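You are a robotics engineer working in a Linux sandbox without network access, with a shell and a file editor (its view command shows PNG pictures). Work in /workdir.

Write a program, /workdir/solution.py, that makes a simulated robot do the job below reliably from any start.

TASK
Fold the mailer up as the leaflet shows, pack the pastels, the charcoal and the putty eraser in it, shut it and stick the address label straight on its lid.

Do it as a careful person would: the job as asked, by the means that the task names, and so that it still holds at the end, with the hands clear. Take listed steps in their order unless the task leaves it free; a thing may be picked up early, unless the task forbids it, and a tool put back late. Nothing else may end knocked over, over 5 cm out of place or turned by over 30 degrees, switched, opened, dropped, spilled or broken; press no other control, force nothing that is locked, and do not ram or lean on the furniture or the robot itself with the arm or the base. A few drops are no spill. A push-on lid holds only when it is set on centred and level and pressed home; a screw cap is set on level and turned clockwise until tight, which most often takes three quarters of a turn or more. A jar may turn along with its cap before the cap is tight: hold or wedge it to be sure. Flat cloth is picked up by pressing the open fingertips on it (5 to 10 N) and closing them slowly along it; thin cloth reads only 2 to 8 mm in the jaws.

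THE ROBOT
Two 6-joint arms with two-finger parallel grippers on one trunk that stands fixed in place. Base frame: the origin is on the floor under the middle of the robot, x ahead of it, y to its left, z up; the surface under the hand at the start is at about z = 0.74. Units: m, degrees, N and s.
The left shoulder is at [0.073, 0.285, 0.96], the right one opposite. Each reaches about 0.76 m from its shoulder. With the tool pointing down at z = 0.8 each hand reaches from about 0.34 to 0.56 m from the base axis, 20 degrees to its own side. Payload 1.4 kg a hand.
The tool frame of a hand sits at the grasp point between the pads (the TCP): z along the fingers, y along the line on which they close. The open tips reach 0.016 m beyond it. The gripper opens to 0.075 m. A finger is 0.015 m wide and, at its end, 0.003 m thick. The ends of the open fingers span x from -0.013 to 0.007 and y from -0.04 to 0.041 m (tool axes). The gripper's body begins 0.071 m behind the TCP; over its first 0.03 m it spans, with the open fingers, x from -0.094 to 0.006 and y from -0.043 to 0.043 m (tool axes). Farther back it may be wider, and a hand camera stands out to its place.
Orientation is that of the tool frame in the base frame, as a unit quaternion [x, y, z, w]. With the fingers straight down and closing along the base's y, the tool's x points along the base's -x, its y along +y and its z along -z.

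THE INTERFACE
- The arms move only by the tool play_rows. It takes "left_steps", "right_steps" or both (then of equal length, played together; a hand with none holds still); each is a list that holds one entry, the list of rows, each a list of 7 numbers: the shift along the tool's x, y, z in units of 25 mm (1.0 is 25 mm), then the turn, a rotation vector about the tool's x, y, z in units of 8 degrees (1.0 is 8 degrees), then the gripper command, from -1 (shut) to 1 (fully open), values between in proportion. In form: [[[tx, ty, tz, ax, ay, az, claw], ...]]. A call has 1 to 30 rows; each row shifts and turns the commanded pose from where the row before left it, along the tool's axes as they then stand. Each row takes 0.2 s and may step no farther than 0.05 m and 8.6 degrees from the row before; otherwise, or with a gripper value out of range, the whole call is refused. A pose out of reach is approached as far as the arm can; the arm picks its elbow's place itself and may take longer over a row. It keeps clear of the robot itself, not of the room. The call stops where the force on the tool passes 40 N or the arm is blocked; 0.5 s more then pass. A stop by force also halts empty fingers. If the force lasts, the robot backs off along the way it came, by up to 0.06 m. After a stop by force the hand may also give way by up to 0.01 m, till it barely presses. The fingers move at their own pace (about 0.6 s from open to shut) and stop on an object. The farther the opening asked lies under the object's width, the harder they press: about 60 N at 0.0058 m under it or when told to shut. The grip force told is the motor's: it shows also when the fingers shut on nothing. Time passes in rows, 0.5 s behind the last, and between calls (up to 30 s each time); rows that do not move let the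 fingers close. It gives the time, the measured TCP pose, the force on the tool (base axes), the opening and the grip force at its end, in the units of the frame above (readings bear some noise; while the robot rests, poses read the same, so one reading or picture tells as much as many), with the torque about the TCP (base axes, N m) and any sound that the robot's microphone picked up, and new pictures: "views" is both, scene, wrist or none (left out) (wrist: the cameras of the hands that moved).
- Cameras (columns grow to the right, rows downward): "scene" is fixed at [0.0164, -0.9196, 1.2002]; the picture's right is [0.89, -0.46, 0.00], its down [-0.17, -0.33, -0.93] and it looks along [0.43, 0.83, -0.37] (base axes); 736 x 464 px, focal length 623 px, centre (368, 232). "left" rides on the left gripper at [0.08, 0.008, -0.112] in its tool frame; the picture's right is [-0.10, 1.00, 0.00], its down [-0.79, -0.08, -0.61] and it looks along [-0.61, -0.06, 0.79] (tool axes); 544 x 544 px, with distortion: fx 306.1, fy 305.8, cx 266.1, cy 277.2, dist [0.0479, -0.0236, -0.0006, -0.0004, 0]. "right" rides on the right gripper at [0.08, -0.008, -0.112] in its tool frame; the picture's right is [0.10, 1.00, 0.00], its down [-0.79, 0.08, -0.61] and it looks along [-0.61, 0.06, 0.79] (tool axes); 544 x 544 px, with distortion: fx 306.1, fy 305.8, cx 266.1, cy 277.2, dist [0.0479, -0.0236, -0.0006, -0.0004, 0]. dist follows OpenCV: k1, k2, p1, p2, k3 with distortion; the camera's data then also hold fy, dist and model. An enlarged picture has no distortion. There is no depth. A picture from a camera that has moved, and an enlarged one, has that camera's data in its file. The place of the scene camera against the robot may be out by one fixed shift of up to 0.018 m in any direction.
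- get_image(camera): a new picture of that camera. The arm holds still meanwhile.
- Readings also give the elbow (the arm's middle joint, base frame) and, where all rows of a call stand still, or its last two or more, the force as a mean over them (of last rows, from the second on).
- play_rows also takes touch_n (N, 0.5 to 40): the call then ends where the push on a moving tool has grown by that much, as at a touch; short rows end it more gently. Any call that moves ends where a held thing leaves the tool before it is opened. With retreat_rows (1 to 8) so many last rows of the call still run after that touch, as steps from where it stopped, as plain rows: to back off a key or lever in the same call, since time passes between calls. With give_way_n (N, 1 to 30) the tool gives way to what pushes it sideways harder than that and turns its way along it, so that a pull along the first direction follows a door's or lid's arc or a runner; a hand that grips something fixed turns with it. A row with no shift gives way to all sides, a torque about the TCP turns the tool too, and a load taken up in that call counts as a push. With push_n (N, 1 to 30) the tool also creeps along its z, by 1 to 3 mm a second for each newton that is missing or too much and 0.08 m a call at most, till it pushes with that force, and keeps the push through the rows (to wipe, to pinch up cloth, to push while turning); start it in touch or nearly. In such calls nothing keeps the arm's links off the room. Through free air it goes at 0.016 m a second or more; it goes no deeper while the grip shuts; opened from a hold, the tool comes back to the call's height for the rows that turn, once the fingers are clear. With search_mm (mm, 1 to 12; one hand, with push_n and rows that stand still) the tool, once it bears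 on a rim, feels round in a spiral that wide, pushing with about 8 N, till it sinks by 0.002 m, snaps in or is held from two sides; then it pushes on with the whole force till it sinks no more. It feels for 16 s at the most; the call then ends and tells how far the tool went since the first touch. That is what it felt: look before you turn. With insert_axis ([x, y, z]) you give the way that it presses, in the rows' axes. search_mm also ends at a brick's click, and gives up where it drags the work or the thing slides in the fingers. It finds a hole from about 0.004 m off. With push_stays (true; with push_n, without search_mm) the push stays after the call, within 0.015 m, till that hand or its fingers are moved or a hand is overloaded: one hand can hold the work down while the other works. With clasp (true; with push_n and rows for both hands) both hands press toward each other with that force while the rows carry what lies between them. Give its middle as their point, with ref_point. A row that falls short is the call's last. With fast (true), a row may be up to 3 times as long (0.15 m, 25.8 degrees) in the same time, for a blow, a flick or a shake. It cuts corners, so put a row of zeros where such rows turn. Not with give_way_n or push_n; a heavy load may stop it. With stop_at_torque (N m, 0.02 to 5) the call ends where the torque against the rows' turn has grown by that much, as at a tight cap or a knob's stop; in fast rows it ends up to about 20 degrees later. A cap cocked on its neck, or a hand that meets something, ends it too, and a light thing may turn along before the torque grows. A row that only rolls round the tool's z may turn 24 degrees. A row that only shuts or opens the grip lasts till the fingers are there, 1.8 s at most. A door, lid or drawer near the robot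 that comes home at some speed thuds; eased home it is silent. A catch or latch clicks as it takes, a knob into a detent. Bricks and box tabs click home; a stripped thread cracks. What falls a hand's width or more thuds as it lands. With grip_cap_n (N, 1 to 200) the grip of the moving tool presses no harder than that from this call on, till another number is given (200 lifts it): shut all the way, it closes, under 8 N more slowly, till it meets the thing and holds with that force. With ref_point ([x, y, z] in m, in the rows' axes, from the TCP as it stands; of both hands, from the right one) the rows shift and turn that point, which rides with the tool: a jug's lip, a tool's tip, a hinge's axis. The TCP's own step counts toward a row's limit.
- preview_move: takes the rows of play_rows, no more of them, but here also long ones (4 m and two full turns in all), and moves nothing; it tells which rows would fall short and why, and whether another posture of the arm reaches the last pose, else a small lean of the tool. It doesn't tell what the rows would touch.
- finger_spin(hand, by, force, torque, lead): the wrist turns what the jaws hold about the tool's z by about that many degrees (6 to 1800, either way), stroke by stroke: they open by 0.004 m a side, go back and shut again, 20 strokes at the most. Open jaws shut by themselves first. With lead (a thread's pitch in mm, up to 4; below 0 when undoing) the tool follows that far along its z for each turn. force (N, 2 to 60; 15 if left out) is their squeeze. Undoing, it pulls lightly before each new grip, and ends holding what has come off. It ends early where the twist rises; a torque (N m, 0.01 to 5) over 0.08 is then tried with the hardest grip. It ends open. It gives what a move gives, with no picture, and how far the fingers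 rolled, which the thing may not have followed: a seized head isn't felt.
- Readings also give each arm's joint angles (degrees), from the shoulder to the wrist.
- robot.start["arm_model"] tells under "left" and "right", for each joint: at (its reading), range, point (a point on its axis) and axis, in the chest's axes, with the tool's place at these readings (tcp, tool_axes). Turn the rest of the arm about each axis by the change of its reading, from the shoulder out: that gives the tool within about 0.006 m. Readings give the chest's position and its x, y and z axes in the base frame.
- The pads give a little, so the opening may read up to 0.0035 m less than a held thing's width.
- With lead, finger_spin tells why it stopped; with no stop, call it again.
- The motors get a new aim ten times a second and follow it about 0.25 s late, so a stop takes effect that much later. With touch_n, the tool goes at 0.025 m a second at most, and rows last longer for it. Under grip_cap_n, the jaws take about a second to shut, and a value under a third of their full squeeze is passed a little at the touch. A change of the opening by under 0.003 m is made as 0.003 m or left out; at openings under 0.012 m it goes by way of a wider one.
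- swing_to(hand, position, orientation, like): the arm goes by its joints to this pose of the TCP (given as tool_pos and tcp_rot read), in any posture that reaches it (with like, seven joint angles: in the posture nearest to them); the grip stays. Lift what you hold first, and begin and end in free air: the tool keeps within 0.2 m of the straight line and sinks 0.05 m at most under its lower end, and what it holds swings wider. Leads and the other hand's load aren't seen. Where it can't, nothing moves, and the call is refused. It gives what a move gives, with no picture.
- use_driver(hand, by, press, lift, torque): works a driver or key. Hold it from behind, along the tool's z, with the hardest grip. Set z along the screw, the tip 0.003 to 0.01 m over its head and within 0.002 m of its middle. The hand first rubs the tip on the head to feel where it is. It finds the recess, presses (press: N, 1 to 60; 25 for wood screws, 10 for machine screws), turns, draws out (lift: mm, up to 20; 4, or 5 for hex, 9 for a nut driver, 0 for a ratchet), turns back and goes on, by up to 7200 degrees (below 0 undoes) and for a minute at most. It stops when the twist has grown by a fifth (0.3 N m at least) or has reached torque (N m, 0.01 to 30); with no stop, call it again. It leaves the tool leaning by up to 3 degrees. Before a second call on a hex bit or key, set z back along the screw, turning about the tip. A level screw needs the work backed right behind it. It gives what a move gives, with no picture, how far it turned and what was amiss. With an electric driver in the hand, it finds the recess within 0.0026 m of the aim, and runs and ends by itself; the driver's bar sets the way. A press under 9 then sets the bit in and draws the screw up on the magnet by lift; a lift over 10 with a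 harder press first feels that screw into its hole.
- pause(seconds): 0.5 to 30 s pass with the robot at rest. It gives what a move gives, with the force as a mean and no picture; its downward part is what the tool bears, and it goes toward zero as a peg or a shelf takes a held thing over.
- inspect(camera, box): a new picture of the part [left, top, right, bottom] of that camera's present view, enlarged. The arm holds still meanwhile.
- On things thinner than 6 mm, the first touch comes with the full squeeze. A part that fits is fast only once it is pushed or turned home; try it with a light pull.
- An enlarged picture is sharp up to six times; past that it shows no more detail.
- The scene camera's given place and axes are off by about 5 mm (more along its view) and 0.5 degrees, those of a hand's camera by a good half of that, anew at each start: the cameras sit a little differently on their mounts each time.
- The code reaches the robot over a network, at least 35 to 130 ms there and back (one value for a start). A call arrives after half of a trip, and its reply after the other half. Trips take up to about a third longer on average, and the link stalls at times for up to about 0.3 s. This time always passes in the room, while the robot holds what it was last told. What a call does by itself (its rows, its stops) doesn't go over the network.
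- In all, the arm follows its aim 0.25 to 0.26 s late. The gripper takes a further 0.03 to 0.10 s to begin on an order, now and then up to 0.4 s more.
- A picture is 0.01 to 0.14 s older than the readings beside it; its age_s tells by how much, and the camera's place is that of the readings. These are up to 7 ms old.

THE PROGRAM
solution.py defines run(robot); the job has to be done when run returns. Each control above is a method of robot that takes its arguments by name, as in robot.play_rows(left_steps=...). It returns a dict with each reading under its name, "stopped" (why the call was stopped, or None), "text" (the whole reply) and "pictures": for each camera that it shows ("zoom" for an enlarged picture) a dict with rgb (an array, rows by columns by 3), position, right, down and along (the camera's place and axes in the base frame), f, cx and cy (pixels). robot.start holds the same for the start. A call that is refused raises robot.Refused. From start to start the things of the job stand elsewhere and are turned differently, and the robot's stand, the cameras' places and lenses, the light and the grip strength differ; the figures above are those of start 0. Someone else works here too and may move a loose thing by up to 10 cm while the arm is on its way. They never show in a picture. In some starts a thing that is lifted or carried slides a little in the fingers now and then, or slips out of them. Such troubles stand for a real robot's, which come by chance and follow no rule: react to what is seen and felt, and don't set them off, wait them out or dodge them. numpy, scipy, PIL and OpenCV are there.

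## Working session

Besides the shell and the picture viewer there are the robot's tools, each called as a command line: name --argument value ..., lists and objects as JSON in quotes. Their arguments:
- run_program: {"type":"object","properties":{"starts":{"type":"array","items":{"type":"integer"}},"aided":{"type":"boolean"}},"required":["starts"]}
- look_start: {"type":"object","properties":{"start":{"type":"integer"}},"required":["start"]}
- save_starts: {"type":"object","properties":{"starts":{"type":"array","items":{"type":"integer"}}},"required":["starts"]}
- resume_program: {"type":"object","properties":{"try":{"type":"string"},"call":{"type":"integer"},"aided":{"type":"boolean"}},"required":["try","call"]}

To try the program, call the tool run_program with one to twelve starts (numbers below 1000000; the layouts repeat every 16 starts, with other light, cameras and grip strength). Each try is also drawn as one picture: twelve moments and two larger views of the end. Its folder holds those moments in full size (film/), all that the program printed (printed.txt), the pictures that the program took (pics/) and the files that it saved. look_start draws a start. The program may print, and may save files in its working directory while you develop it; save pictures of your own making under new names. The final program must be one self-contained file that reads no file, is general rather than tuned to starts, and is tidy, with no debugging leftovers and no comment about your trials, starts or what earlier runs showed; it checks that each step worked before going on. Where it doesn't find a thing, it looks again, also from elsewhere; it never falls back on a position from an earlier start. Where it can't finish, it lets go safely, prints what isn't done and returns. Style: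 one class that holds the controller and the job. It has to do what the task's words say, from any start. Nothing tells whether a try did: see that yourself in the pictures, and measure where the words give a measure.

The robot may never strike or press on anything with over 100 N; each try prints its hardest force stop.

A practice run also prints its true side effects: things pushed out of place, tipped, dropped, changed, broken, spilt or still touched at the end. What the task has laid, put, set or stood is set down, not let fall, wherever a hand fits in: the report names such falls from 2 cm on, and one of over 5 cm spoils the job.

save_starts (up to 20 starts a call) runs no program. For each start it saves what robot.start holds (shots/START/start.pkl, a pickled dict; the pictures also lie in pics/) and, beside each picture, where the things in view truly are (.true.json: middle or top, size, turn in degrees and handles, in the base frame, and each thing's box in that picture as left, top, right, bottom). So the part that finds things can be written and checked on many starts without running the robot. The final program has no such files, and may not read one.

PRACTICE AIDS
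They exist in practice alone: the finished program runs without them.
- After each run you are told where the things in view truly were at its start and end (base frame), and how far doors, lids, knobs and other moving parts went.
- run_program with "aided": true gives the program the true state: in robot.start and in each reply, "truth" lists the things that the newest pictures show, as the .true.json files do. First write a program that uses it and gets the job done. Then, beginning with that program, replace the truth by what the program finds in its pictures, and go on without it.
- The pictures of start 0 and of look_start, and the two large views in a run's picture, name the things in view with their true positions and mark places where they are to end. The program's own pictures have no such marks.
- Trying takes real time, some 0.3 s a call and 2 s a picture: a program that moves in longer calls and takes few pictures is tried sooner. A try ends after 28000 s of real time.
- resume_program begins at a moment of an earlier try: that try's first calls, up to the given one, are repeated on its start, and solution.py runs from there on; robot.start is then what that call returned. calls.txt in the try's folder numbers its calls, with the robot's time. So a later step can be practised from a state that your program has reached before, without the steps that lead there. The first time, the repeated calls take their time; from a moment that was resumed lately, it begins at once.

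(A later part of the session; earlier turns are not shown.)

```bash
cd /workdir && ls && cat dev/fold.py
```

```text
__pycache__
b.sh
bak
dev
f.sh
last.sh
mk.sh
pics
runs
s.sh
shots
solution.py
start0
v
z.sh

    # ------------------------------------------------------------ ways to handle card

    def crease(self, name, **angles):
        """A crease's frame (mm) in the mailer's: x along it, y toward its flap when flat, z to the inner side."""
        panel = PANELS[name]
        frame = panel_poses({**self.angles, **angles})[panel.parent] @ pose(
            panel.pivot, np.column_stack([panel.axis, np.cross(UP, panel.axis), UP]))
        return pose(frame[:3, 3] / MM, frame[:3, :3])

    def hover(self, h, point, R, height=110, **options):
        self.glide({h: self.at((point[0], point[1], height), R)}, **options)

    def hold(self, h, point, R, force=22, height=110):
        """Pins the mailer to the table with the shut fingertips."""
        self.hover(h, point, R, height, jaws=0)
        self.move({h: self.at((*point, 10), R)}, rest=1)
        self.move({h: [self.at((*point, 2), R), self.pressing(h, (*point, 3), R, (0, 0, -force))]}, speed=0.04)
        self.pin = np.array([*point, 3.0])
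        self.note(h, 'hold')

    def lift_off(self, *hands, height=110):
        """Takes the load off the hands, then lifts them straight up."""
        rests = {h: self.hand(h) for h in hands}
        self.move({h: [shifted(T, (0, 0, 5 * MM)), shifted(T, (0, 0, TABLE + height * MM - apply(T, POINT)[2]))]
                   for h, T in rests.items()})

    def toward_pin(self, point, force, most=0.6):
        """The force, with its level part turned toward the finger that holds the mailer so that this won't spin."""
        level, way = force * (1, 1, 0), unit((self.pin - point) * (1, 1, 0))
        side = np.cross(UP, level)
        return force + side * np.clip(way @ side / max(way @ level, 1e-6), -most, most)

    def drag(self, goal, across, level):
        """Slides the mailer to `goal` under a fingertip of each hand, `across` from its middle and at that `level` (mm)."""
        ahead = {h: 350 + level - apply(self.mailer, (s * across * MM, 0, 0))[0] / MM for h, s in SIDE.items()}
        spots = {h: np.array([s * across, np.clip(ahead[h], -40, max(40, ahead[h] - level - 55)), level]) for h, s in SIDE.items()}
        R = {h: ry(SIDE[h] * 10) @ rx(5) @ down(-90) for h in HANDS}
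        self.glide({h: self.at(spots[h] + (0, 0, 100 - level / 2), R[h]) for h in HANDS}, jaws=0, rest=2)
        self.locate("right")
        self.move({h: self.at(spots[h] + (0, 0, 7), R[h]) for h in HANDS}, rest=1)
        self.move({h: [self.pressing(h, spots[h], R[h], -force * UP) for force in (4, 14)] for h in HANDS}, speed=0.04)
        start, paths, touch = self.mailer, {h: [] for h in HANDS}, {h: self.tip(h) * MM for h in HANDS}
        for u in np.linspace(0, 1, 6):
            self.mailer = blend(start, goal, u)
            for h in HANDS:
                way = (apply(goal, touch[h]) - apply(start, touch[h])) @ self.mailer[:3, :3]
                pull = 7 * way / max(np.linalg.norm(way), 10 * MM)
                paths[h].append(self.pressing(h, touch[h] / MM, R[h], pull - 15 * UP))
        self.mailer = start
        self.move(paths, speed=0.08, rest=1)
        self.mailer = goal
        for _ in range(5):
            miss = {h: (apply(goal, touch[h]) - apply(self.hand(h), POINT)) * (1, 1, 0) for h in HANDS}
            if max(map(np.linalg.norm, miss.values())) < 3 * MM:
                break
            self.move({h: shifted(self.goal[h], miss[h]) for h in HANDS}, speed=0.05)
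        self.lift_off(*HANDS, height=110 + level / 2)

    def at_home(self, within):
        miss = inv(self.home) @ self.mailer
        return np.linalg.norm(miss[:2, 3]) < within * MM and abs(yaw_of(miss)) < within / 2.8

    def slide_home(self, across, level, within):
        for _ in range(4):
            if self.at_home(within):
                return
            self.drag(self.home, across, level)
            self.park("left")
            self.side_view("right")
        require(self.at_home(1.5 * within), "the mailer won't slide to its working place")

    def pry(self, h, name, along, edge, upright, rise, slack=2.5, press=28):
        """Lifts a flat flap with one hand: a fingertip pins the card at the crease, the other squeezes the flap's
        cut edge, and the hand rolls about the first."""
        C, gap = self.crease(name), min(edge + 6, 74)
        axis, out = C[:3, 0], C[:3, 1]
        side = np.sign(upright[:, 1] @ out)
        corner = -0.007 * np.sign(upright[2, 0]) * (abs(upright[2, 0]) > 0.1)
        outer, R = np.array([corner, side * gap / 2 * MM, TIP]), turn(axis, -2.4) @ upright
        middle, foot, doubt = outer * (1, 0, 1), apply(C, (along, edge + slack, -1.5)), {}

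        def rolled(angle):
            return self.pressing(h, pin, turn(axis, angle) @ R, -press * UP, inner, crease_moment(name, angle) * axis)

        self.glide({h: self.at(foot + 100 * UP, rx(15) @ R, outer)}, jaws=gap)
        for bias in (1.2, 1.2, 1.5, 0.9, 1.2, 1.5):
            self.move({h: self.at(foot + 30 * UP, R, outer)}, jaws=gap, rest=2)
            self.locate(h, **doubt)
            if self.angles[name] > 9:
                return
            over, doubt = self.at(foot + 7 * UP, R, outer), {name: (0, 30)}
            self.move({h: over}, speed=0.08, rest=1)
            self.settle(h, over, local=outer)
            spot = apply(inv(self.mailer) @ self.goal[h], middle) / MM * (1, 1, 0) - 1.5 * UP
            self.move({h: self.at(spot, R, middle)}, speed=0.03)
            self.note(h, 'touch', outer)
            spot = spot + max(self.force(h)[2] - 15, 0) / 4 * UP
            self.move({h: [self.pressing(h, spot, R, (3 - press) * UP, middle, moment * axis) for moment in (0.3, bias)]},
                      speed=0.03, rest=1)
            self.note(h, 'down', outer)
            self.move({h: shifted(self.goal[h], np.clip(self.force(h)[2] - press, -6, 4) / 2 * MM * UP)})
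            self.jaws(h, gap - 20, grip_cap_n=9, rest=6)
            inner = np.array([corner, -side * self.gap(h) / 2, TIP])
            pin, spare = self.tip(h, inner) * (1, 1, 0) + 3 * UP, self.gap(h) / MM - edge
            self.note(h, 'pinned', inner)
            if spare > -5:
                flex = self.goal[h][:3, 3] - rolled(0)[:3, 3]
                for angles, squeeze in (((2, 4, 8), 9), (np.linspace(8, rise, 13), 13)):
                    self.turning({h: [shifted(rolled(angle), flex * (1 - angle / rise)) for angle in angles]},
                                 [{name: angle} for angle in angles], speed=0.06, rest=1, grip_cap_n=squeeze)
                    self.note(h, 'pried' if squeeze > 9 else 'lifted', inner)
                if self.gap(h) > (edge - 9) * MM:
                    self.dwell(h, 'held', 8)
                    self.angles[name] = 15
                    return
            self.angles[name] = 0
            self.withdraw(h, opening=gap, by=25)
            foot = foot + out * (2.5 if edge + spare < gap - 16 else min(spare + 1.5, 0))
        raise Unfinished(f"the {name} flap can't be lifted")

    def hook(self, h, name, along, edge, upright, end, depth=12):
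        """Hooks the shut fingers behind the edge of a flap that stands a little up, and pulls it up to `end`."""
        C, begin = self.crease(name), self.angles[name]
        axis, out = C[:3, 0], C[:3, 1]

        def behind(angle, off=0.0):
            roll = turn(axis, np.interp(angle, (10, 40, 100), (0, 3, 55)))
            point = apply(C @ pose(R=rx(angle)), (along, edge, -1.5)) + roll @ ((3.5 + off) * out - depth * UP)
            return point + UP * max(0, 3 - point[2]), roll @ upright

        point, R = behind(begin, 2)
        self.hover(h, point, R, height=60 + 2.5 * point[2], jaws=0)
        self.move({h: self.at(point + 35 * UP, R)}, rest=2)
        self.locate(h, **{name: (0, begin + 25)})
        begin = self.angles[name]
        point, R = behind(begin, 2)
        self.move({h: self.at(point + 20 * UP, R)}, rest=1)
        self.settle(h, self.at(point + 20 * UP, R))
        self.move({h: self.at(point, R)}, speed=0.05, rest=1)
        self.note(h, 'behind')
        angles, path = np.linspace(begin, end, 11), []
        for angle in angles:
            point, R = behind(angle)
            pull = max(crease_moment(name, angle, begin) / (edge * MM), 2)
            force = C[:3, :3] @ rx(angle) @ (0, -pull * np.interp(angle, (70, 100), (1, 2)), pull)
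            path.append(self.pressing(h, point, R, self.toward_pin(point, force, np.interp(angle, (70, 100), (0.6, 0)))))
        self.turning({h: path}, [{name: angle} for angle in angles], speed=0.06)
        for _ in range(3):
            miss = (self.tip(h) - point) @ out + 4
            self.note(h, 'hooked %.0f' % miss)
            if miss < 3:
                break
            self.move({h: shifted(self.goal[h], self.mailer[:3, :3] @ out * -min(1.5 * miss, 12) * MM)}, speed=0.05, rest=1)
        lag = np.linalg.norm(apply(self.goal[h], POINT) - apply(self.hand(h), POINT))
        require(lag > 12 * MM, f"the fingers have slipped off the {name} wall")

    def turning(self, paths, states, **options):
        """Moves the hands while the creases pass through these states."""
        self.move(paths, **options)
        self.angles.update(states[-1])

    def withdraw(self, h, opening, by):
        """Unloads a hand, opens it and draws it back along its fingers."""
        T = self.hand(h)
        self.move({h: [T @ pose((0, 0, -2 * MM))] * 4}, jaws=[self.opening[h]] * 3 + [opening], speed=0.1, rest=2)
        self.move({h: T @ pose((0, 0, -by * MM))}, grip_cap_n=200)

    def fold(self, h, name, along, edge, upright, end, leans=(0, 20)):
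        """Gets under a flap that stands a little up and carries it round to the angle `end`."""
        C = self.crease(name)
        out = C[:3, 1]
        self.hover(h, apply(C, (along, edge + 10, 0)), turn(C[:3, 0], -leans[0]) @ upright, jaws=0, rest=2)
        self.locate(h, **{name: (0, 100)})
        begin = self.angles[name]
        depth = min(14.0, edge * np.sin(np.radians(begin)) - 6.5)
        path, angles = [], np.linspace(begin, end, int((end - begin) / 9) + 2)
        for angle in angles:
            flap = C @ pose(R=rx(angle))
            R = turn(C[:3, 0], -np.interp(angle, (begin, 70), leans)) @ upright
            slant = np.radians(max(80 - angle, 0))
            point = apply(flap, (along, edge - depth * np.cos(slant), -3.5 - depth * np.sin(slant)))
            force = flap[:3, :3] @ (0, -2, crease_moment(name, angle, begin) / ((edge - depth / 2) * MM))
            path.append(self.pressing(h, point, R, self.toward_pin(point, force)))
            if angle == begin:
                self.move({h: self.at(point + 13 * out + 20 * UP, R)})
                self.move({h: self.at(point + 11 * out, R)}, speed=0.05)
        self.turning({h: path}, [{name: angle} for angle in angles], speed=0.08)
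        self.dwell(h, 'folded')
        back = [apply(C @ pose(R=rx(angle)), (along, reach, -3.5)) for angle, reach in
                ((end - 20, edge - depth + 3), (end - 45, edge), (end - 65, edge + 25))]
        self.turning({h: [self.at(point, R) for point in back]},
                     [{name: angle} for angle in (end - 20, end - 45, 0.6 * end)], speed=0.1)
        self.note(h, 'let go')

    def dwell(self, h, tag, seconds=20):
        self.take(self.robot.pause(seconds=seconds))
        self.note(h, tag)

    def held(self, grip, **angles):
        """The hand's pose in the mailer's frame (mm) when it has `grip` and the creases stand at `angles`."""
        T = panel_poses({**self.angles, **angles})[grip.panel] @ grip.pose
        return T[:3, 3] / MM, T[:3, :3]

    def pinch(self, h, grip, opening=45, **angles):
        """Comes down along a flap and takes it by its faces, which sets its crease to `angles`."""
        now, (point, R) = self.held(grip)[0], self.held(grip, **angles)
        self.glide({h: self.at(now - 100 * R[:, 2], R)}, jaws=opening, grip_cap_n=200)
        self.move({h: self.at(now, R)}, rest=1)
        self.holding[h] = grip.panel
        self.turning({h: [self.at(point, R)]}, [angles], jaws=0, speed=0.04, rest=3)
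        self.note(h, 'pinched')
        require(MM < self.gap(h) < 9 * MM, f"the fingers have missed the {grip.panel} panel")

    def against(self, name, angle, spot, R, off=0.0):
        """Where the shut fingertips are when they lie against a flap's outer face at `spot` of the flat blank."""
        P = panel_poses({**self.angles, name: angle})[name]
        ribs = RIBS @ R.T @ P[:3, :3] + np.array([*spot, 0]) * MM
        over = inside(PANELS[name].shape, ribs[:, :2])
        return apply(P, (spot[0] * MM, spot[1] * MM, -ribs[over, 2].max() - off * MM)) / MM, P[:3, 2]

    def push_round(self, h, name, spot, turned, end, way_in):
        """Pushes a flap that stands in the air round its crease and holds it there till the fold has set."""
        rest = self.angles[name]
        radius = np.linalg.norm(np.cross(np.array([*spot, 1.5]) * MM - PANELS[name].pivot, PANELS[name].axis))
        start = self.against(name, rest, spot, turned(rest), off=15)[0]
        self.glide({h: self.at(start + way_in, turned(rest))}, jaws=0)
        self.move({h: self.at(start, turned(rest))}, rest=1)
        self.note(h, 'behind')
        angles, path = np.linspace(rest, end, int((end - rest) / 10) + 2), []
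        for angle in angles:
            point, normal = self.against(name, angle, spot, turned(angle))
            path.append(self.pressing(h, point, turned(angle), normal * crease_moment(name, min(angle - rest, 50)) / radius))
        self.turning({h: path}, [{name: angle} for angle in angles], speed=0.08)
        for _ in range(3):
            miss = (point - self.tip(h)) @ normal
            self.note(h, 'miss %.0f' % miss)
            if miss < 2:
                break
            self.move({h: shifted(self.goal[h], self.mailer[:3, :3] @ normal * min(1.5 * miss, 12) * MM)}, speed=0.05)
        self.dwell(h, 'bent')
        angles = np.linspace(end, 0.6 * end - 15, 6)[1:]
        self.turning({h: [self.at(self.against(name, angle, spot, turned(angle))[0], turned(angle)) for angle in angles]},
                     [{name: max(angle, 0.6 * end)} for angle in angles])
        self.move({h: shifted(self.goal[h] @ pose((0, 0, -35 * MM)), 25 * MM * UP)})
        self.note(h, 'let go')

    def clamp(self, h, lean=25, front=89):
        """Holds the mailer by its front wall, slides it to its working place and presses it to the table."""
        s, upright = SIDE[h], 89 if self.locked else 92
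        if self.holding.get(h) != "front":
            self.release(*HANDS)
            self.clamping = grip_on("front", (s * 45, -105), (-s * np.tan(np.radians(lean)), 1), (s, 0))
            self.pinch(h, self.clamping, front=upright)
        elif self.at_home(10) and h not in self.adrift:
            return
        self.carrier, grip = None, self.clamping
        self.mailer = self.home
        self.move({h: self.at(*self.held(grip, front=upright))}, speed=0.06, rest=1)
        self.settle(h, self.goal[h], within=3 * MM)
        self.turning({h: [self.pressing(h, *self.held(grip, front=front), -18 * UP)]}, [{"front": front}], speed=0.04)
        self.attach(h)
        self.pin = self.held(grip)[0]
        self.note(h, 'clamped')

    def release(self, *hands):
        """Has these hands let go of the front wall or the lid and stand back."""
        for h in hands:
            panel = self.holding.pop(h, None)
            if self.carrier and self.carrier[0] == h:
                self.carrier = None
            if panel == "lid":
                T, way = self.hand(h), (self.mailer[:3, 0] * SIDE[h] * 95 + 35 * UP) * MM
                upright = pose(T[:3, 3], self.at(*self.held(LID_GRIP[h], back=88, lid=-8))[:3, :3])
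                self.move({h: T}, jaws=75, rest=3)
                self.move({h: shifted(upright, way)})
            elif panel:
                self.withdraw(h, opening=35, by=60 if panel == "front" else 75)
            self.park(h)

    def leave(self, h, height=150):
        self.lift_off(h, height=height)
        self.park(h)

    # ------------------------------------------------------------ the steps

    def square_up(self):
        """Lays the blank square between the label feeder and the goods; one whose lid would catch on the leaflet is
        turned short of it first."""
        if self.label is None:
            self.find_label()
        if apply(self.mailer, WING_CORNER)[1] < self.label[1, 3] - 0.497:
            self.work_at(min(0.37, self.label[0, 3] - 0.02))
            self.slide_home(130, 3, within=10)
        self.work_at(0.37)
        self.slide_home(130, 3, within=7)

    def work_at(self, x, aside=0.0, yaw=-90):
        y = self.label[1, 3] - 0.35
        self.home = flat_pose(min(x, self.label[0, 3] + 0.08), np.clip(y + aside, min(y, -0.09), max(y, 0.13)), yaw)

    def front_wall(self, h):
        g, s = OTHER[h], SIDE[h]
        if self.angles["front"] < 9:
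            if not self.at_home(10):
                self.square_up()
            self.park(g)
            self.pry(h, "front", -s * 40, 70.3, ry(s * 25) @ down(90 - 90 * s), 39, slack=0.5)
            self.withdraw(h, opening=75, by=25)
            self.glide({h: self.at((s * 60, -90, 130), down(90 - 90 * s))}, rest=2)
            self.locate(h, front=(0, 40))
            self.park(h)
            require(self.angles["front"] > 8, "the front wall has fallen flat again")
        self.hold(g, (-s * 42, 24), rx(5) @ ry(-s * 38) @ down(90 + 90 * s), height=110)
        self.fold(h, "front", -s * 32, 70.3, ry(s * 30) @ down(90 - 90 * s), 156)
        self.leave(h, 130)
        self.lift_off(g, height=130)
        self.angles.update(fearL=-26, fearR=-26)
        self.side_view(g, front=(0, 125))
        require(self.angles["front"] > 72, "the front wall doesn't stand")

    def fold_ear(self, h, name, spot, turned, way_in, look):
        """Bends an ear so far that it springs back to nearly square."""
        look(h, **{name: (-50, 110 if self.angles[name] > 20 else 25)})
        for end in (142, 149):
            if self.angles[name] < 81.5:
                self.push_round(h, name, spot, turned, end if self.angles[name] > 66 else 142, way_in)
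                self.lift_off(h, height=120)
                look(h, **{name: (-50, 120)})
        require(self.angles[name] > 72, "an ear isn't folded in")

    def front_ear(self, h):
        s = SIDE[h]

        def turned(angle):
            swing, out, forward = (np.interp(angle, (-30, 10, 40, 120), k)
                                   for k in ((64, 42, 35, 35), (28, 32, 35, 35), (3, 10, 8, 0)))
            return rx(forward) @ ry(s * out) @ down(-90 + s * swing)

        self.work_at(0.405)
        self.clamp(OTHER[h], front=87)
        self.fold_ear(h, "fear" + h[0].upper(), (s * 135, -85), turned, (s * 40, 0, 60), self.side_view)

    def back_wall(self, h):
        """One hand pulls the wall upright by its ear; the other then takes the lid by a wing and bends the wall over."""
        g, s = OTHER[h], SIDE[h]
        self.work_at(0.37)
        if self.angles["back"] < 74:
            if self.holding.get(g) != "front":
                self.level_floor(h)
            self.clamp(g, front=92)
            self.park(h)
            if self.angles["back"] < 9:
                self.pry(h, "back", s * 108, 67.6, down(90 - 90 * s), 38)
                self.withdraw(h, opening=75, by=32)
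            self.hook(h, "back", s * 116, 67, ry(s * 25) @ down(90 - 90 * s), 104)
            self.angles["back"] = 98
            taken = any(self.tried(self.catch_lid, g) for _ in range(2))
            eased = {h: self.hand(h) @ pose((0, 0, -3 * MM))}
            self.move({**eased, g: self.propping(g, 98, 0, 50, 12)} if taken else eased, speed=0.05)
            self.move({h: self.goal[h] @ pose((0, 0, -40 * MM))})
            self.leave(h, 170)
            require(taken, "the lid can't be caught")
        else:
            self.take_lid(g)
        self.note(g, 'has it')
        states = np.linspace((98, 0), (140, -34), 6)[1:]
        self.turning({g: [self.propping(g, a, b, 0.55 * a, 14) for a, b in states]},
                     [{"back": a, "lid": b} for a, b in states], speed=0.06)
        self.dwell(g, 'bent')
        states = np.linspace((140, -34), (92, -24), 6)[1:]
        self.turning({g: [self.propping(g, a, b, 82, 12) for a, b in states]},
                     [{"back": a, "lid": b} for a, b in states], speed=0.06, rest=2)
        self.note(g, 'propped')
        self.attach(g)

    def level_floor(self, h):
        """Presses the floor to the table, as a blank with a bent back crease may rock over onto its lid."""
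        self.release(*HANDS)
        self.hold(h, (0, 5), rx(5) @ down(-90), force=5, height=125)
        self.leave(h)
        self.side_view(OTHER[h], back=(0, 85))

    def catch_lid(self, h):
        self.release(h)
        self.tried(self.side_view, h, back=(60, 115), lid=(-15, 15))
        self.pinch(h, LID_GRIP[h], 75)

    def take_lid(self, h):
        if self.holding.get(h) != "lid":
            self.release(*HANDS)
            self.pinch(h, LID_GRIP[h], 75, back=88, lid=-8)
        elif h not in self.adrift:
            return
        self.carrier = None
        self.turning({h: [self.propping(h, 92, -24, 82, 12)]}, [{"back": 92, "lid": -24}], speed=0.05)
        self.attach(h)

    def propping(self, h, back, lid, rest, weight):
        """The pose in which a hand that pinches the lid holds the back wall at an angle and presses it to the table."""
        point, R = self.held(LID_GRIP[h], back=back, lid=lid)
        wall, hinge = crease_moment("back", back, rest), crease_moment("lid", lid)
        arm = rx(back) @ (0, 0.0711, 0)
        force = np.array([0, (-weight * arm[1] - wall + hinge) / arm[2], -weight])
        moment = np.array([hinge, 0, 0]) - np.cross(point * MM - arm - (point[0] * MM, 0.059, 0), force)
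        return self.pressing(h, point, R, force, moment=moment)

    def prop(self, h):
        """Holds the mailer by its lid, with the back wall upright, and slides it to its working place."""
        self.take_lid(h)
        self.side_view(OTHER[h], back=(50, 115), lid=(-40, 30))
        if not self.at_home(8):
            self.carrier = None
            self.move({h: self.propping(h, 90, -24, 86, 2)}, speed=0.05, rest=1)
            self.mailer = self.home
            self.move({h: self.propping(h, 90, -24, 86, 2)}, speed=0.04, rest=1)
            self.settle(h, self.at(*self.held(LID_GRIP[h], back=90, lid=-24)), within=4 * MM, tries=2)
            self.note(h, 'slid home')
            self.turning({h: [self.propping(h, 92, -24, 82, 12)]}, [{"back": 92, "lid": -24}], speed=0.05, rest=1)
            self.attach(h)
            self.note(h, 'rehomed')

    def true_up(self, h, **doubt):
        """Looks at the back wall, which the other hand holds, and has that hand set it upright."""
        g = OTHER[h]
        for gain in (1, 1, 0.7, 0.5, 0.5, 0):
            self.side_view(h, back=(50, 115), lid=(-40, 30), **doubt)
            require(self.angles["back"] > 72, "the back wall has fallen back")
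            miss = self.angles["back"] - (88.5 if self.angles["bear" + h[0].upper()] > 66 else 87)
            if abs(miss) < 2.5 or not gain:
                return
            self.carrier = None
            self.move({g: shifted(self.goal[g], self.mailer[:3, 1] * gain * np.clip(miss, -12, 12) * MM)}, speed=0.04)
            self.attach(g)

    def back_ear(self, h, look):
        s = SIDE[h]

        def turned(angle):
            swing, out, forward = (np.interp(angle, (-15, 25, 70, 120), k)
                                   for k in ((-20, -5, 30, 55), (52, 56, 45, 45), (-8, 18, 32, 24)))
            return rx(forward) @ ry(s * out) @ down(-90 + s * swing)

        self.fold_ear(h, "bear" + h[0].upper(), (s * 134, 97), turned, (s * 42, 7, 32), look)

    def beside(self, h, x, z, lean, push=0, lift=0, deep=False):
        """A pose over a side; in a `deep` one the whole inner wall fits between the fingers."""
        s, (y, R) = SIDE[h], (-22, rx(-10) @ OVER_SIDE) if deep else (-8, OVER_SIDE)
        return self.pressing(h, (s * x, y, z), ry(s * lean) @ R, np.array([s * push, 0, lift]))

    def trace(self, h, way, deep=False, **options):
        names = [part + h[0].upper() for part in ("outer", "top", "inner")]
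        self.turning({h: [self.beside(h, *row[:3], *row[4:6], deep) for row in way]},
                     [dict(zip(names, row[6:])) for row in way], jaws=[row[3] for row in way], **options)

    def raise_side(self, h):
        """Pries the side's end up, gets a finger behind it and swings the whole side up."""
        name = "inner" + h[0].upper()
        if self.angles[name] < 9:
            self.pry(h, name, 8 * SIDE[h], 68, OVER_SIDE, 42, slack=3.5)
            self.withdraw(h, opening=75, by=12)
        self.glide({h: self.beside(h, 225, 100, 0)}, jaws=72, grip_cap_n=200, rest=2)
        self.locate(h, **{name: (0, 40)})
        require(self.angles[name] > 8, "the inner wall has fallen flat again")
        start = self.beside(h, *RAISING[0, :3])
        self.move({h: shifted(start, 30 * MM * UP)})
        self.move({h: start}, speed=0.06, rest=1)
        self.settle(h, start, within=1.5 * MM, tries=2)
        self.note(h, 'behind')
        self.trace(h, RAISING[1:], speed=0.06)
        self.note(h, 'raised')

    def crease_side(self, h):
        """Pinches the side down to the crease at its top and bends it there, so that it will fold at both creases."""
        self.glide({h: self.beside(h, *RAISING[-1, :3], deep=True)})
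        self.trace(h, CREASING[:1], deep=True, speed=0.08, rest=1)
        self.note(h, 'inserted')
        self.settle(h, self.goal[h], within=2 * MM, tries=1)
        self.jaws(h, 0, rest=4)
        self.note(h, 'pinched')
        require(MM < self.gap(h) < 9 * MM, f"the fingers have missed the {h} side")
        self.trace(h, CREASING[1:], deep=True, speed=0.06)
        self.note(h, 'creased')

    def roll_side(self, h):
        """One finger rolls the inner wall over the ears while the other backs the outer wall; both then squeeze it home."""
        self.glide({h: self.beside(h, *ROLLING[0, :3])}, jaws=60, grip_cap_n=200)
        self.trace(h, ROLLING[1:], speed=0.045, rest=3)
        self.note(h, 'forked')
        lag = np.clip(self.tip(h)[2] - ROLLING[-1, 1], 0, 7)
        for level in (15 - lag, 9 - lag):
            self.trace(h, [(87, level, *ROLLING[-1, 2:])], speed=0.045, rest=1)
            self.trace(h, [(95, level, 0, 0, 0, 0, 90, 80, 100)], rest=5)
            self.note(h, 'squeezed')
            if self.gap(h) < 13 * MM:
                break
        self.jaws(h, 0, grip_cap_n=14, rest=2)
        for forces in (10, 18), (22, 27):
            self.trace(h, [(95, 12, 0, 0, 0, -force, 90, 85, 95) for force in forces], speed=0.03, rest=1)
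            self.note(h, 'slid')
            if self.clicks:
                break
        self.withdraw(h, opening=30, by=90)

    def side_wall(self, h):
        outer, top, inner = (self.angles[part + h[0].upper()] for part in ("outer", "top", "inner"))
        self.park(h)
        if outer < 15:
            self.raise_side(h)
            self.crease_side(h)
        elif top + inner < 45:
            self.glide({h: self.beside(h, 215, 135, 33)}, jaws=60, grip_cap_n=200)
            self.crease_side(h)
        self.roll_side(h)

    def press_side(self, h):
        s, names = SIDE[h], [part + h[0].upper() for part in ("outer", "top", "inner")]
        R = rx(8) @ down(90 - 90 * s)
        self.glide({h: self.at((s * 95, 0, 100), R)}, jaws=0)
        self.move({h: self.at((s * 95, 0, 81), R)}, rest=1)
        self.turning({h: [self.pressing(h, (s * 94, 0, 74), R, -force * UP) for force in (5, 28)]},
                     [dict(zip(names, (90, 88, 92)))] * 2, speed=0.03, rest=1)
        self.note(h, 'pressed')
        self.lift_off(h, height=130)

    def side(self, h):
        """Folds a back ear in and rolls that side over its ears, while the other hand holds the mailer."""
        g, tag = OTHER[h], h[0].upper()
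        if self.locked:
            self.work_at(min(0.37, self.label[0, 3] + 0.04), SIDE[h] * 0.04, -94 if h == "right" else -90)
            self.clamp(g, front=86)
        else:
            if self.angles["back"] < 74 and self.angles["bear" + tag] < 45:
                self.back_wall(h)
            self.prop(g)
        look = self.side_view if self.locked else self.true_up
        if self.angles["bear" + tag] < 66 or self.angles["inner" + tag] < 9:
            self.back_ear(h, look)
        else:
            look(h)
        if self.locked:
            self.work_at(0.37, SIDE[h] * 0.04)
            self.clamp(g, front=86)
        else:
            self.move({g: shifted(self.goal[g], -4 * MM * UP)})
        self.clicks = 0
        self.side_wall(h)
        if self.locked:
            self.release(g)
        for _ in range(2):
            self.press_side(h)
            if self.clicks:
                break
        else:
            self.angles.update({"top" + tag: 35, "inner" + tag: 70})
            self.side_view(h, **{"outer" + tag: (0, 95)})
            require(self.angles["outer" + tag] > 80, f"the {h} side's tabs haven't clicked home")
        self.lock(front=89.4, back=89.5, **{part + tag: angle for part, angle in SIDE_HOME.items()})
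        self.park(h)
        self.release(g)
        self.side_view(h, lid=(-40, 30))

    def lock(self, **angles):
        self.angles.update(angles)
        self.locked.update(angles)
```

```bash
cd /workdir && cat dev/ctl.py
```

```text
# ---------------------------------------------------------------- the job

PARKED = np.array([-8, 4, 101, 73, 90, -8.0])
SURVEY = np.array([(0, 21, 103, 67, 51, -8), (27, -18, 144, -1, 81, 26), (72, 7, 120, 52, 134, -43),
                   (57, 53, 52, 76, 104, -74), (63, 38, 62, 78, 130, 66)], float)
# Where the mailer is sought, from where it should be: shifts (mm) and a turn.
GUESSES = [(0, 0, 0), (0, -10, -4), (0, -10, 4), (0, 12, 0), (70, 0, 0), (-70, 0, 0), (0, 70, 0), (0, -70, 0),
           (0, 25, 25), (0, 25, -25), (60, 60, 0), (-60, 60, 0), (60, -60, 0), (-60, -60, 0)]
POINT = np.array([0, 0, TIP])
UP = np.array([0, 0, 1.0])
# The ways of the fingertips that work on a side: their place across the mailer and above the table (mm), the hand's
# lean, the opening (mm), the push across and up (N), and the angles of the outer wall, the wall's top and the inner wall.
RAISING = np.array([
    (215, 7, 2, 72, 0, 0, 0, 0, 15), (207, 8, 4, 72, -2.5, 0, 0, 0, 16), (203, 25, 13, 64, -3, 1, 0, 3, 22),
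    (195, 44, 25, 54, -3, 1, 2, 7, 31), (181, 59, 32, 46, -2.5, 1, 8, 10, 35), (163, 79, 30, 44, -2, 1, 20, 10, 37),
    (136, 100, 20, 44, -2.5, 1, 40, 10, 36), (105, 112, 10, 44, -2.5, 1, 61, 8, 32), (82, 115, 5, 44, -2.5, 0, 76, 7, 29),
    (135, 105, 20, 50, 0, 0, 53, 1, 19), (188, 90, 34, 50, 0, 0, 33, 0, 22)], float)
CREASING = np.array([
    (152, 39, 35, 36, 0, 0, 33, 0, 22), (152, 39, 35, 0, 0, 0, 34, 15, 5), (157, 31, 14, 0, 2, -3, 31, 43, 2),
    (161, 22, -7, 0, 2, -4, 18, 77, 2), (163, 12, -28, 0, 1.5, -4, 6, 96, 16), (145, 48, -10, 0, 0, 0, 42, 57, 1),
    (145, 48, -10, 30, 0, 0, 31, 50, 18), (138, 95, -10, 40, 0, 0, 31, 50, 18), (140, 145, 0, 50, 0, 0, 31, 50, 18)], float)
ROLLING = np.array([
    (200, 120, 30, 60, 0, 0, 31, 50, 18), (195, 78, 30, 60, 0, 0, 31, 50, 18), (140, 64, 30, 60, -2, 0, 51, 73, 24),
    (105, 70, 28, 54, -3, -1, 73, 72, 23), (86, 62, 25, 44, -3, -3, 82, 77, 26), (84, 48, 16, 38, -3, -4, 88, 92, 33),
    (85, 33, 6, 34, -2, -3, 90, 95, 48), (87, 16, 0, 32, -1, 0, 90, 92, 66)], float)
WING_CORNER = np.array([141, 243, 0]) * MM
OVER_SIDE = rx(20) @ down(-90)
SIDE_HOME = {"fear": 89.6, "bear": 89.6, "outer": 89.6, "top": 86, "inner": 93}
LID_GRIP = {h: grip_on("lid", (s * 76, 184), (-s * 0.77, -0.64), (s, 0)) for h, s in SIDE.items()}
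TUCK_REST = 66
CORNER = np.array([-7.5 * MM, 0, TIP])
# The way of the fingertips that lay the label down: their place along the lid and above it (mm).
LAYING = [(20.5, 92), (12, 83), (6.5, 77), (-4, 66), (-13, 54), (-20, 40), (-23, 27), (-25, 16)]
# The pitch and twist with which a hand can take the label, the best first; the later ones keep farther from the body.
LABEL_GRIPS = [(46, 0), (43, 0), (40, 0), (40, -5), (38, -8), (36, -12), (34, -18)]
PLATFORM_FRONT = 0.15
BOARD, FEEDER = TABLE + 8 * MM, TABLE + 75 * MM
GOODS_PLACES = [(0.4, -0.35), (0.26, -0.37), (0.5, -0.34), (0.33, -0.46), (0.44, -0.48), (0.3, -0.24), (0.42, -0.22)]
LABEL_PLACES = [(0.39, 0.38), (0.3, 0.36), (0.47, 0.4), (0.36, 0.5), (0.36, 0.25)]
# For each of the goods: how far from its middle it is gripped (mm), with what force (N), and where in the mailer
# its left end is set down (mm).
PACKING = {"charcoal": (10, 10, (-63, 8)), "pastels": (18, 10, (-73, -13)), "putty eraser": (0, 6, (33, -13))}


class Unfinished(Exception):
    """A step has not had its effect."""


def require(condition, trouble):
    if not condition:
        raise Unfinished(trouble)


class Job:
    """The controller of both arms, what is known of the mailer, and the steps of the job."""

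    def __init__(self, robot):
        self.robot = robot
        self.reply = robot.start
        chest = np.array(robot.start["chest position"])
        self.chain = {h: make_chain(robot.start["arm_model"][h], chest) for h in HANDS}
        self.errors = {h: ERROR_MEAN.copy() for h in HANDS}
        self.mount = dict(MOUNTS)
        self.heading = {h: np.zeros(6) for h in HANDS}
        self.opening = {h: 75 for h in HANDS}
        self.command, self.aimed, self.goal = {}, {}, {}
        self.resync()
        self.adrift = set()
        self.mailer = self.home = self.label = self.carrier = self.clamping = self.pin = self.set_down = None
        self.angles = dict.fromkeys(list(PANELS)[1:], 0.0)
        self.locked = set()
        self.holding = {}
        self.clicks = 0

    # ------------------------------------------------------------ readings

    def joints(self, h):
        return np.array(self.reply[h + "_joint angles"])[JOINTS]

    def read_pose(self, h):
        return pose(self.reply[h + "_tool_pos"], Rotation.from_quat(self.reply[h + "_tcp_rot"]).as_matrix())

    def gap(self, h):
        return self.reply[h + "_finger_gap"]

    def force(self, h):
        return np.array(self.reply[h + "_wrist_force"])

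    def hand(self, h):
        """Where the hand truly is."""
        q, chain = self.joints(h), self.chain[h]
        return self.read_pose(h) @ inv(forward(chain, q)[0]) @ self.posed(h, q - PLAY * self.heading[h])

    def posed(self, h, q):
        return true_forward(self.chain[h], self.errors[h], q)

    def tip(self, h, local=POINT):
        """A point of the hand in the mailer's frame, in millimetres."""
        return apply(inv(self.mailer) @ self.hand(h), local) / MM

    def take(self, reply):
        before = {h: self.joints(h) for h in HANDS}
        self.reply = reply
        self.clicks += reply["text"].count("click")
        for h in HANDS:
            moved = self.joints(h) - before[h]
            self.heading[h] = np.clip(self.heading[h] + moved / 0.15 * (np.abs(moved) > 0.15), -1, 1)
        if self.carrier:
            h, grip = self.carrier
            T = self.hand(h) @ grip
            self.mailer = flat_pose(T[0, 3], T[1, 3], yaw_of(T))

    def attach(self, h):
        """From now on the mailer is taken to move with this hand."""
        self.carrier = h, inv(self.hand(h)) @ self.mailer

    def aim_at(self, h, q):
        self.command[h], self.aimed[h], self.goal[h] = forward(self.chain[h], q)[0], q, self.posed(h, q)

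    def resync(self):
        for h in HANDS:
            self.command[h], self.aimed[h], self.goal[h] = self.read_pose(h), self.joints(h), self.hand(h)

    # ------------------------------------------------------------ motion

    def at(self, point, R, local=POINT):
        """The hand's pose with its point `local` on `point` (mm) and turned by R, both in the mailer's frame."""
        return self.mailer @ hand_at(np.array(point, float) * MM, R, local)

    def posture(self, h, goal):
        q, margin = any_inverse(self.chain[h], self.errors[h], goal)
        if margin < 0.5:
            raise Unfinished(f"the {h} hand can't reach {np.round(goal[:3, 3], 3)}: {np.round(q)}")
        return q

    def pressing(self, h, point, R, force, local=POINT, moment=(0, 0, 0)):
        """As `at`, but so far beyond that the soft joints push there with `force` and twist with `moment`."""
        q = self.posture(h, self.at(point, R, local))
        T, points, axes = forward(self.chain[h], q)
        M = self.mailer[:3, :3]
        torque = np.cross(axes, apply(T, local) - points) @ M @ force + axes @ M @ moment
        return self.posed(h, q + np.degrees(torque / STIFFNESS))

    def move(self, paths, speed=0.15, rest=0, jaws=None, halts=3, **options):
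        """Takes each hand through its poses, in step with the other; `jaws` is the opening (mm), or one for each pose."""
        paths = {h: [p] if isinstance(p, np.ndarray) else list(p) for h, p in paths.items()}
        legs = max(map(len, paths.values()))
        paths = {h: [self.goal[h]] + p + p[-1:] * (legs - len(p)) for h, p in paths.items()}
        goals, marks = {h: [] for h in paths}, []
        for i in range(legs):
            steps = [untwist(inv(p[i]) @ p[i + 1]) for p in paths.values()]
            n = max(max(np.linalg.norm(s[:3]) / (0.2 * speed), np.degrees(np.linalg.norm(s[3:])) / 7.5) for s in steps)
            n = max(1, int(np.ceil(n - 1e-6)))
            marks.append(n + (marks[-1] if marks else -1))
            for h, p in paths.items():
                goals[h] += [blend(p[i], p[i + 1], k / n) for k in range(1, n)] + [p[i + 1]]
        goals = {h: g + g[-1:] * rest for h, g in goals.items()}
        openings = {h: np.interp(range(len(g)), marks, np.broadcast_to(self.opening[h] if jaws is None else jaws, legs))
                    for h, g in goals.items()}
        postures = {h: self.plan(h, g) for h, g in goals.items()}
        count = marks[-1] + 1 + rest
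        for i in range(0, count, 30):
            rows = {h + "_steps": [self.rows(h, q[i:i + 30], openings[h][i:i + 30])] for h, q in postures.items()}
            self.take(self.robot.play_rows(**rows, **options))
            halt = re.search(r"(?:stopped in|the arm can:) rows? (\d+)", self.reply["text"])
            done = i + int(halt[1]) if halt else min(i + 30, count)
            for h in goals:
                self.aim_at(h, postures[h][done - 1])
                self.opening[h] = openings[h][done - 1]
            if halt or self.reply["stopped"]:
                self.after_halt(goals)
                require(halts, "an arm is halted time and again")
                if done < count:
                    self.move({h: g[done:] for h, g in goals.items()}, speed, halts=halts - 1,
                              jaws=None if jaws is None else openings[h][done:], **options)
                return

    def after_halt(self, moving):
        """Readies the hands to take up a move that has ended early, unless an arm has met something."""
        stopped, idle = self.reply["stopped"], {h: self.goal[h] for h in HANDS if h not in moving}
        self.adrift.update(HANDS if stopped else moving)
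        if stopped:
            self.resync()
            require("left the tool" in stopped, stopped)
            if idle:
                self.move(idle, speed=0.05, halts=1)
        else:
            short = re.search(r"short by ([\d.]+) m and ([\d.]+) deg", self.reply["text"])
            require(short and float(short[1]) < 0.012 and float(short[2]) < 6, "an arm fell short of its aim")

    def plan(self, h, goals):
        postures = [self.aimed[h]]
        for goal in goals:
            q, margin = inverse(self.chain[h], self.errors[h], goal, postures[-1])
            require(margin > 0.3, f"the {h} hand can't reach {np.round(goal[:3, 3], 3)}")
            postures.append(q)
        return postures[1:]

    def rows(self, h, postures, openings):
        poses = [self.command[h]] + [forward(self.chain[h], q)[0] for q in postures]
        steps = [untwist(inv(a) @ b) for a, b in zip(poses, poses[1:])]
        return [np.r_[step[:3] / 0.025, np.degrees(step[3:]) / 8, np.clip(opening / 37.5 - 1, -1, 1)].tolist()
                for step, opening in zip(steps, openings)]

    def glide(self, goals, **options):
        """Takes each hand by its joints to a pose or a posture."""
        ends = {h: g if g.ndim == 1 else self.posture(h, g) for h, g in goals.items()}
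        n = max(int(np.abs(q - self.aimed[h]).max() / 4.5) + 1 for h, q in ends.items())
        return self.move({h: [self.posed(h, k) for k in np.linspace(self.aimed[h], q, n + 1)[1:]]
                          for h, q in ends.items()}, speed=0.24, **options)

    def can_reach(self, h, first, *others):
        """Whether the hand can glide to the first pose and go on through the others."""
        ends, margins = zip(*(any_inverse(self.chain[h], self.errors[h], goal) for goal in (first, *others)))
        if min(margins) < 4:
            return False
        postures = [*np.linspace(self.aimed[h], ends[0], 9)[1:], *ends[1:]]
        rows = self.rows(h, postures, [self.opening[h]] * len(postures))
        return "short" not in self.robot.preview_move(**{h + "_steps": [rows]})["text"]

    def jaws(self, h, opening, **options):
        self.move({h: self.goal[h]}, jaws=opening, **options)

    def rise(self, *hands, height=0.94):
        self.move({h: shifted(self.goal[h], (0, 0, max(0.0, height - self.goal[h][2, 3]))) for h in hands})

    def park(self, *hands):
        """Takes the hands out of the way, where one that has been halted gets an exact aim again."""
        away = {h: PARKED for h in hands if np.abs(self.aimed[h] - PARKED).max() > 1}
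        if away:
            self.glide(away)
        for h in sorted(self.adrift.intersection(hands)):
            T = self.command[h]
            self.take(self.robot.swing_to(hand=h, position=T[:3, 3].tolist(), like=self.reply[h + "_joint angles"],
                                          orientation=Rotation.from_matrix(T[:3, :3]).as_quat().tolist()))
            self.adrift.remove(h)

    def settle(self, h, goal, within=1.0 * MM, tries=3, local=POINT):
        """Shifts the command until the fingertips rest at `goal`."""
        for _ in range(tries):
            miss = apply(goal, local) - apply(self.hand(h), local)
            if np.linalg.norm(miss) < within:
                break
            self.move({h: shifted(self.goal[h], miss)}, rest=1)

    # ------------------------------------------------------------ seeing

    def look(self, h):
        view = make_view(self.robot.get_image(camera=h)["pictures"][h])
        view.hand, view.gap, view.q = h, self.gap(h), self.joints(h) - PLAY * self.heading[h]
        view.slip = view.T @ inv(MOUNTS[h]) @ inv(forward(self.chain[h], self.joints(h))[0])
        view.T = view.slip @ self.posed(h, view.q) @ self.mount[h]
        hide(view, [apply(inv(self.mount[h]), hull) for hull in hand_hulls(view.gap)], 6)
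        g = OTHER[h]
        joints = forward(self.chain[g], self.joints(g))[1]
        links = [(self.hand(g), hull) for hull in hand_hulls(self.gap(g)) + WRIST_HULLS]
        links += [(np.eye(4), np.vstack([joints[i] + BALL, joints[i + 1] + BALL])) for i in (2, 3)]
        hide(view, [apply(inv(view.T) @ T, hull) for T, hull in links], 8)
        return view

    def facing(self, eye, target, frame=None):
        """The hand's pose that shows `target` from `eye` (mm) in the part of the picture that the fingers leave free."""
        R = aim(np.subtract(target, eye), -UP) @ ry(15)
        return (self.mailer if frame is None else frame) @ hand_at(np.multiply(eye, MM), R, MOUNTS["left"][:3, 3] * (1, 0, 1))

    def locate(self, h, **doubt):
        """Learns the mailer's place and shape from the hand's camera; the named creases may stand anywhere in a range."""
        view, best = self.look(h), None
        loose = [name for name, angle in self.angles.items() if abs(angle) > 3 and name not in self.locked]
        for x, y, yaw in GUESSES:
            far = np.hypot(x, y) > 20
            if best and (far or best.share > 0.75):
                break
            fit = fit_mailer(view, self.mailer @ flat_pose(x * MM, y * MM, yaw, 0), self.angles, doubt, loose)
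            if fit and fit.share > (best.share if best else 0.6 if far else 0.45):
                best = fit
        self.seen(view, best, doubt)
        require(best, "the mailer isn't seen where it was")
        self.mailer, self.angles = best.mailer, best.angles
        if self.carrier:
            self.attach(self.carrier[0])

    def side_view(self, h, **doubt):
        self.glide({h: self.facing((SIDE[h] * 260, -110, 270), (SIDE[h] * 90, 0, 35))}, rest=2)
        self.locate(h, **doubt)

    def sight(self, h, name, near, least=0.68, **search):
        """The pose of a thing's top, if the hand's camera shows it in the plane of `near`."""
        top, score = find_print(self.look(h), name, near, **search)
        self.sighted(name, top, score)
        return top if score > least else None

    def search(self, h, name, places, level, **search):
        """Looks down at one place after another, and gives the pose of a thing's top as soon as it shows."""
        for x, y in places:
            near = flat_pose(x, y, -90, level)
            eye = 0, min((0.26 - x) * 700, -15), (1.05 - level) / MM
            self.glide({h: self.facing(eye, (0, 0, 0), near)}, jaws=75, rest=2)
            top = self.sight(h, name, near, **search)
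            if top is not None:
                return top
        return None

    def survey(self):
        """Looks at the flat blank from many postures to learn where it and the hands truly are."""
        views = []
        self.rise(*HANDS)
        self.park(*HANDS)
        for h in HANDS:
            for i, q in enumerate(SURVEY):
                self.glide({h: q}, jaws=0 if i == 3 else 75, rest=2)
                view = self.look(h)
                view.blank, view.information, share = fit_blank(view, find_blank(view)[0])
                self.say(h[0] + '%.2f' % share)
                if share > 0.7:
                    views.append(view)
            self.park(h)
            require(sum(view.hand == h for view in views) > 2, f"the {h} hand's camera doesn't show the blank")
        misfit = self.calibrate(views)
        self.say('misfit', np.round(misfit, 1))
        require(misfit.max() < 12, "the pictures of the blank don't agree")

    def calibrate(self, views):
        """Fits the arms' errors and the blank's place to the pictures of the flat blank."""
        n = len(ERROR_MEAN)
        for h in HANDS:
            self.mount[h] = fit_mount(h, [v for v in views if v.hand == h])
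        noise = np.diag(np.array([0.4 * MM] * 3 + [0.002] * 3) ** 2)
        roots = [np.linalg.inv(np.linalg.cholesky(9 * np.linalg.inv(v.information) + noise)) for v in views]

        def residual(x):
            parts = []
            for v, root in zip(views, roots):
                errors = x[:n] if v.hand == "left" else x[n:2 * n]
                camera = v.slip @ true_forward(self.chain[v.hand], errors, v.q) @ self.mount[v.hand]
                parts.append(root @ untwist(inv(camera) @ flat_pose(*x[-3:]) @ inv(v.blank)))
            return np.concatenate(parts)

        seen = views[-1].T @ views[-1].blank
        place = [seen[0, 3], seen[1, 3], yaw_of(seen)]
        x = prior = np.r_[ERROR_MEAN, ERROR_MEAN, place]
        spread = np.r_[ERROR_SPREAD, ERROR_SPREAD, 0.1, 0.1, 20]
        for scale in (200, 20, 4):
            x, _, r = solve(residual, x, prior, spread, scale, sigma=1, rounds=2)
        self.errors, self.mailer = {"left": x[:n], "right": x[n:2 * n]}, flat_pose(*x[-3:])
        for h in HANDS:
            self.goal[h] = self.posed(h, self.aimed[h])
        return np.abs(r).reshape(-1, 6).max(1)
```

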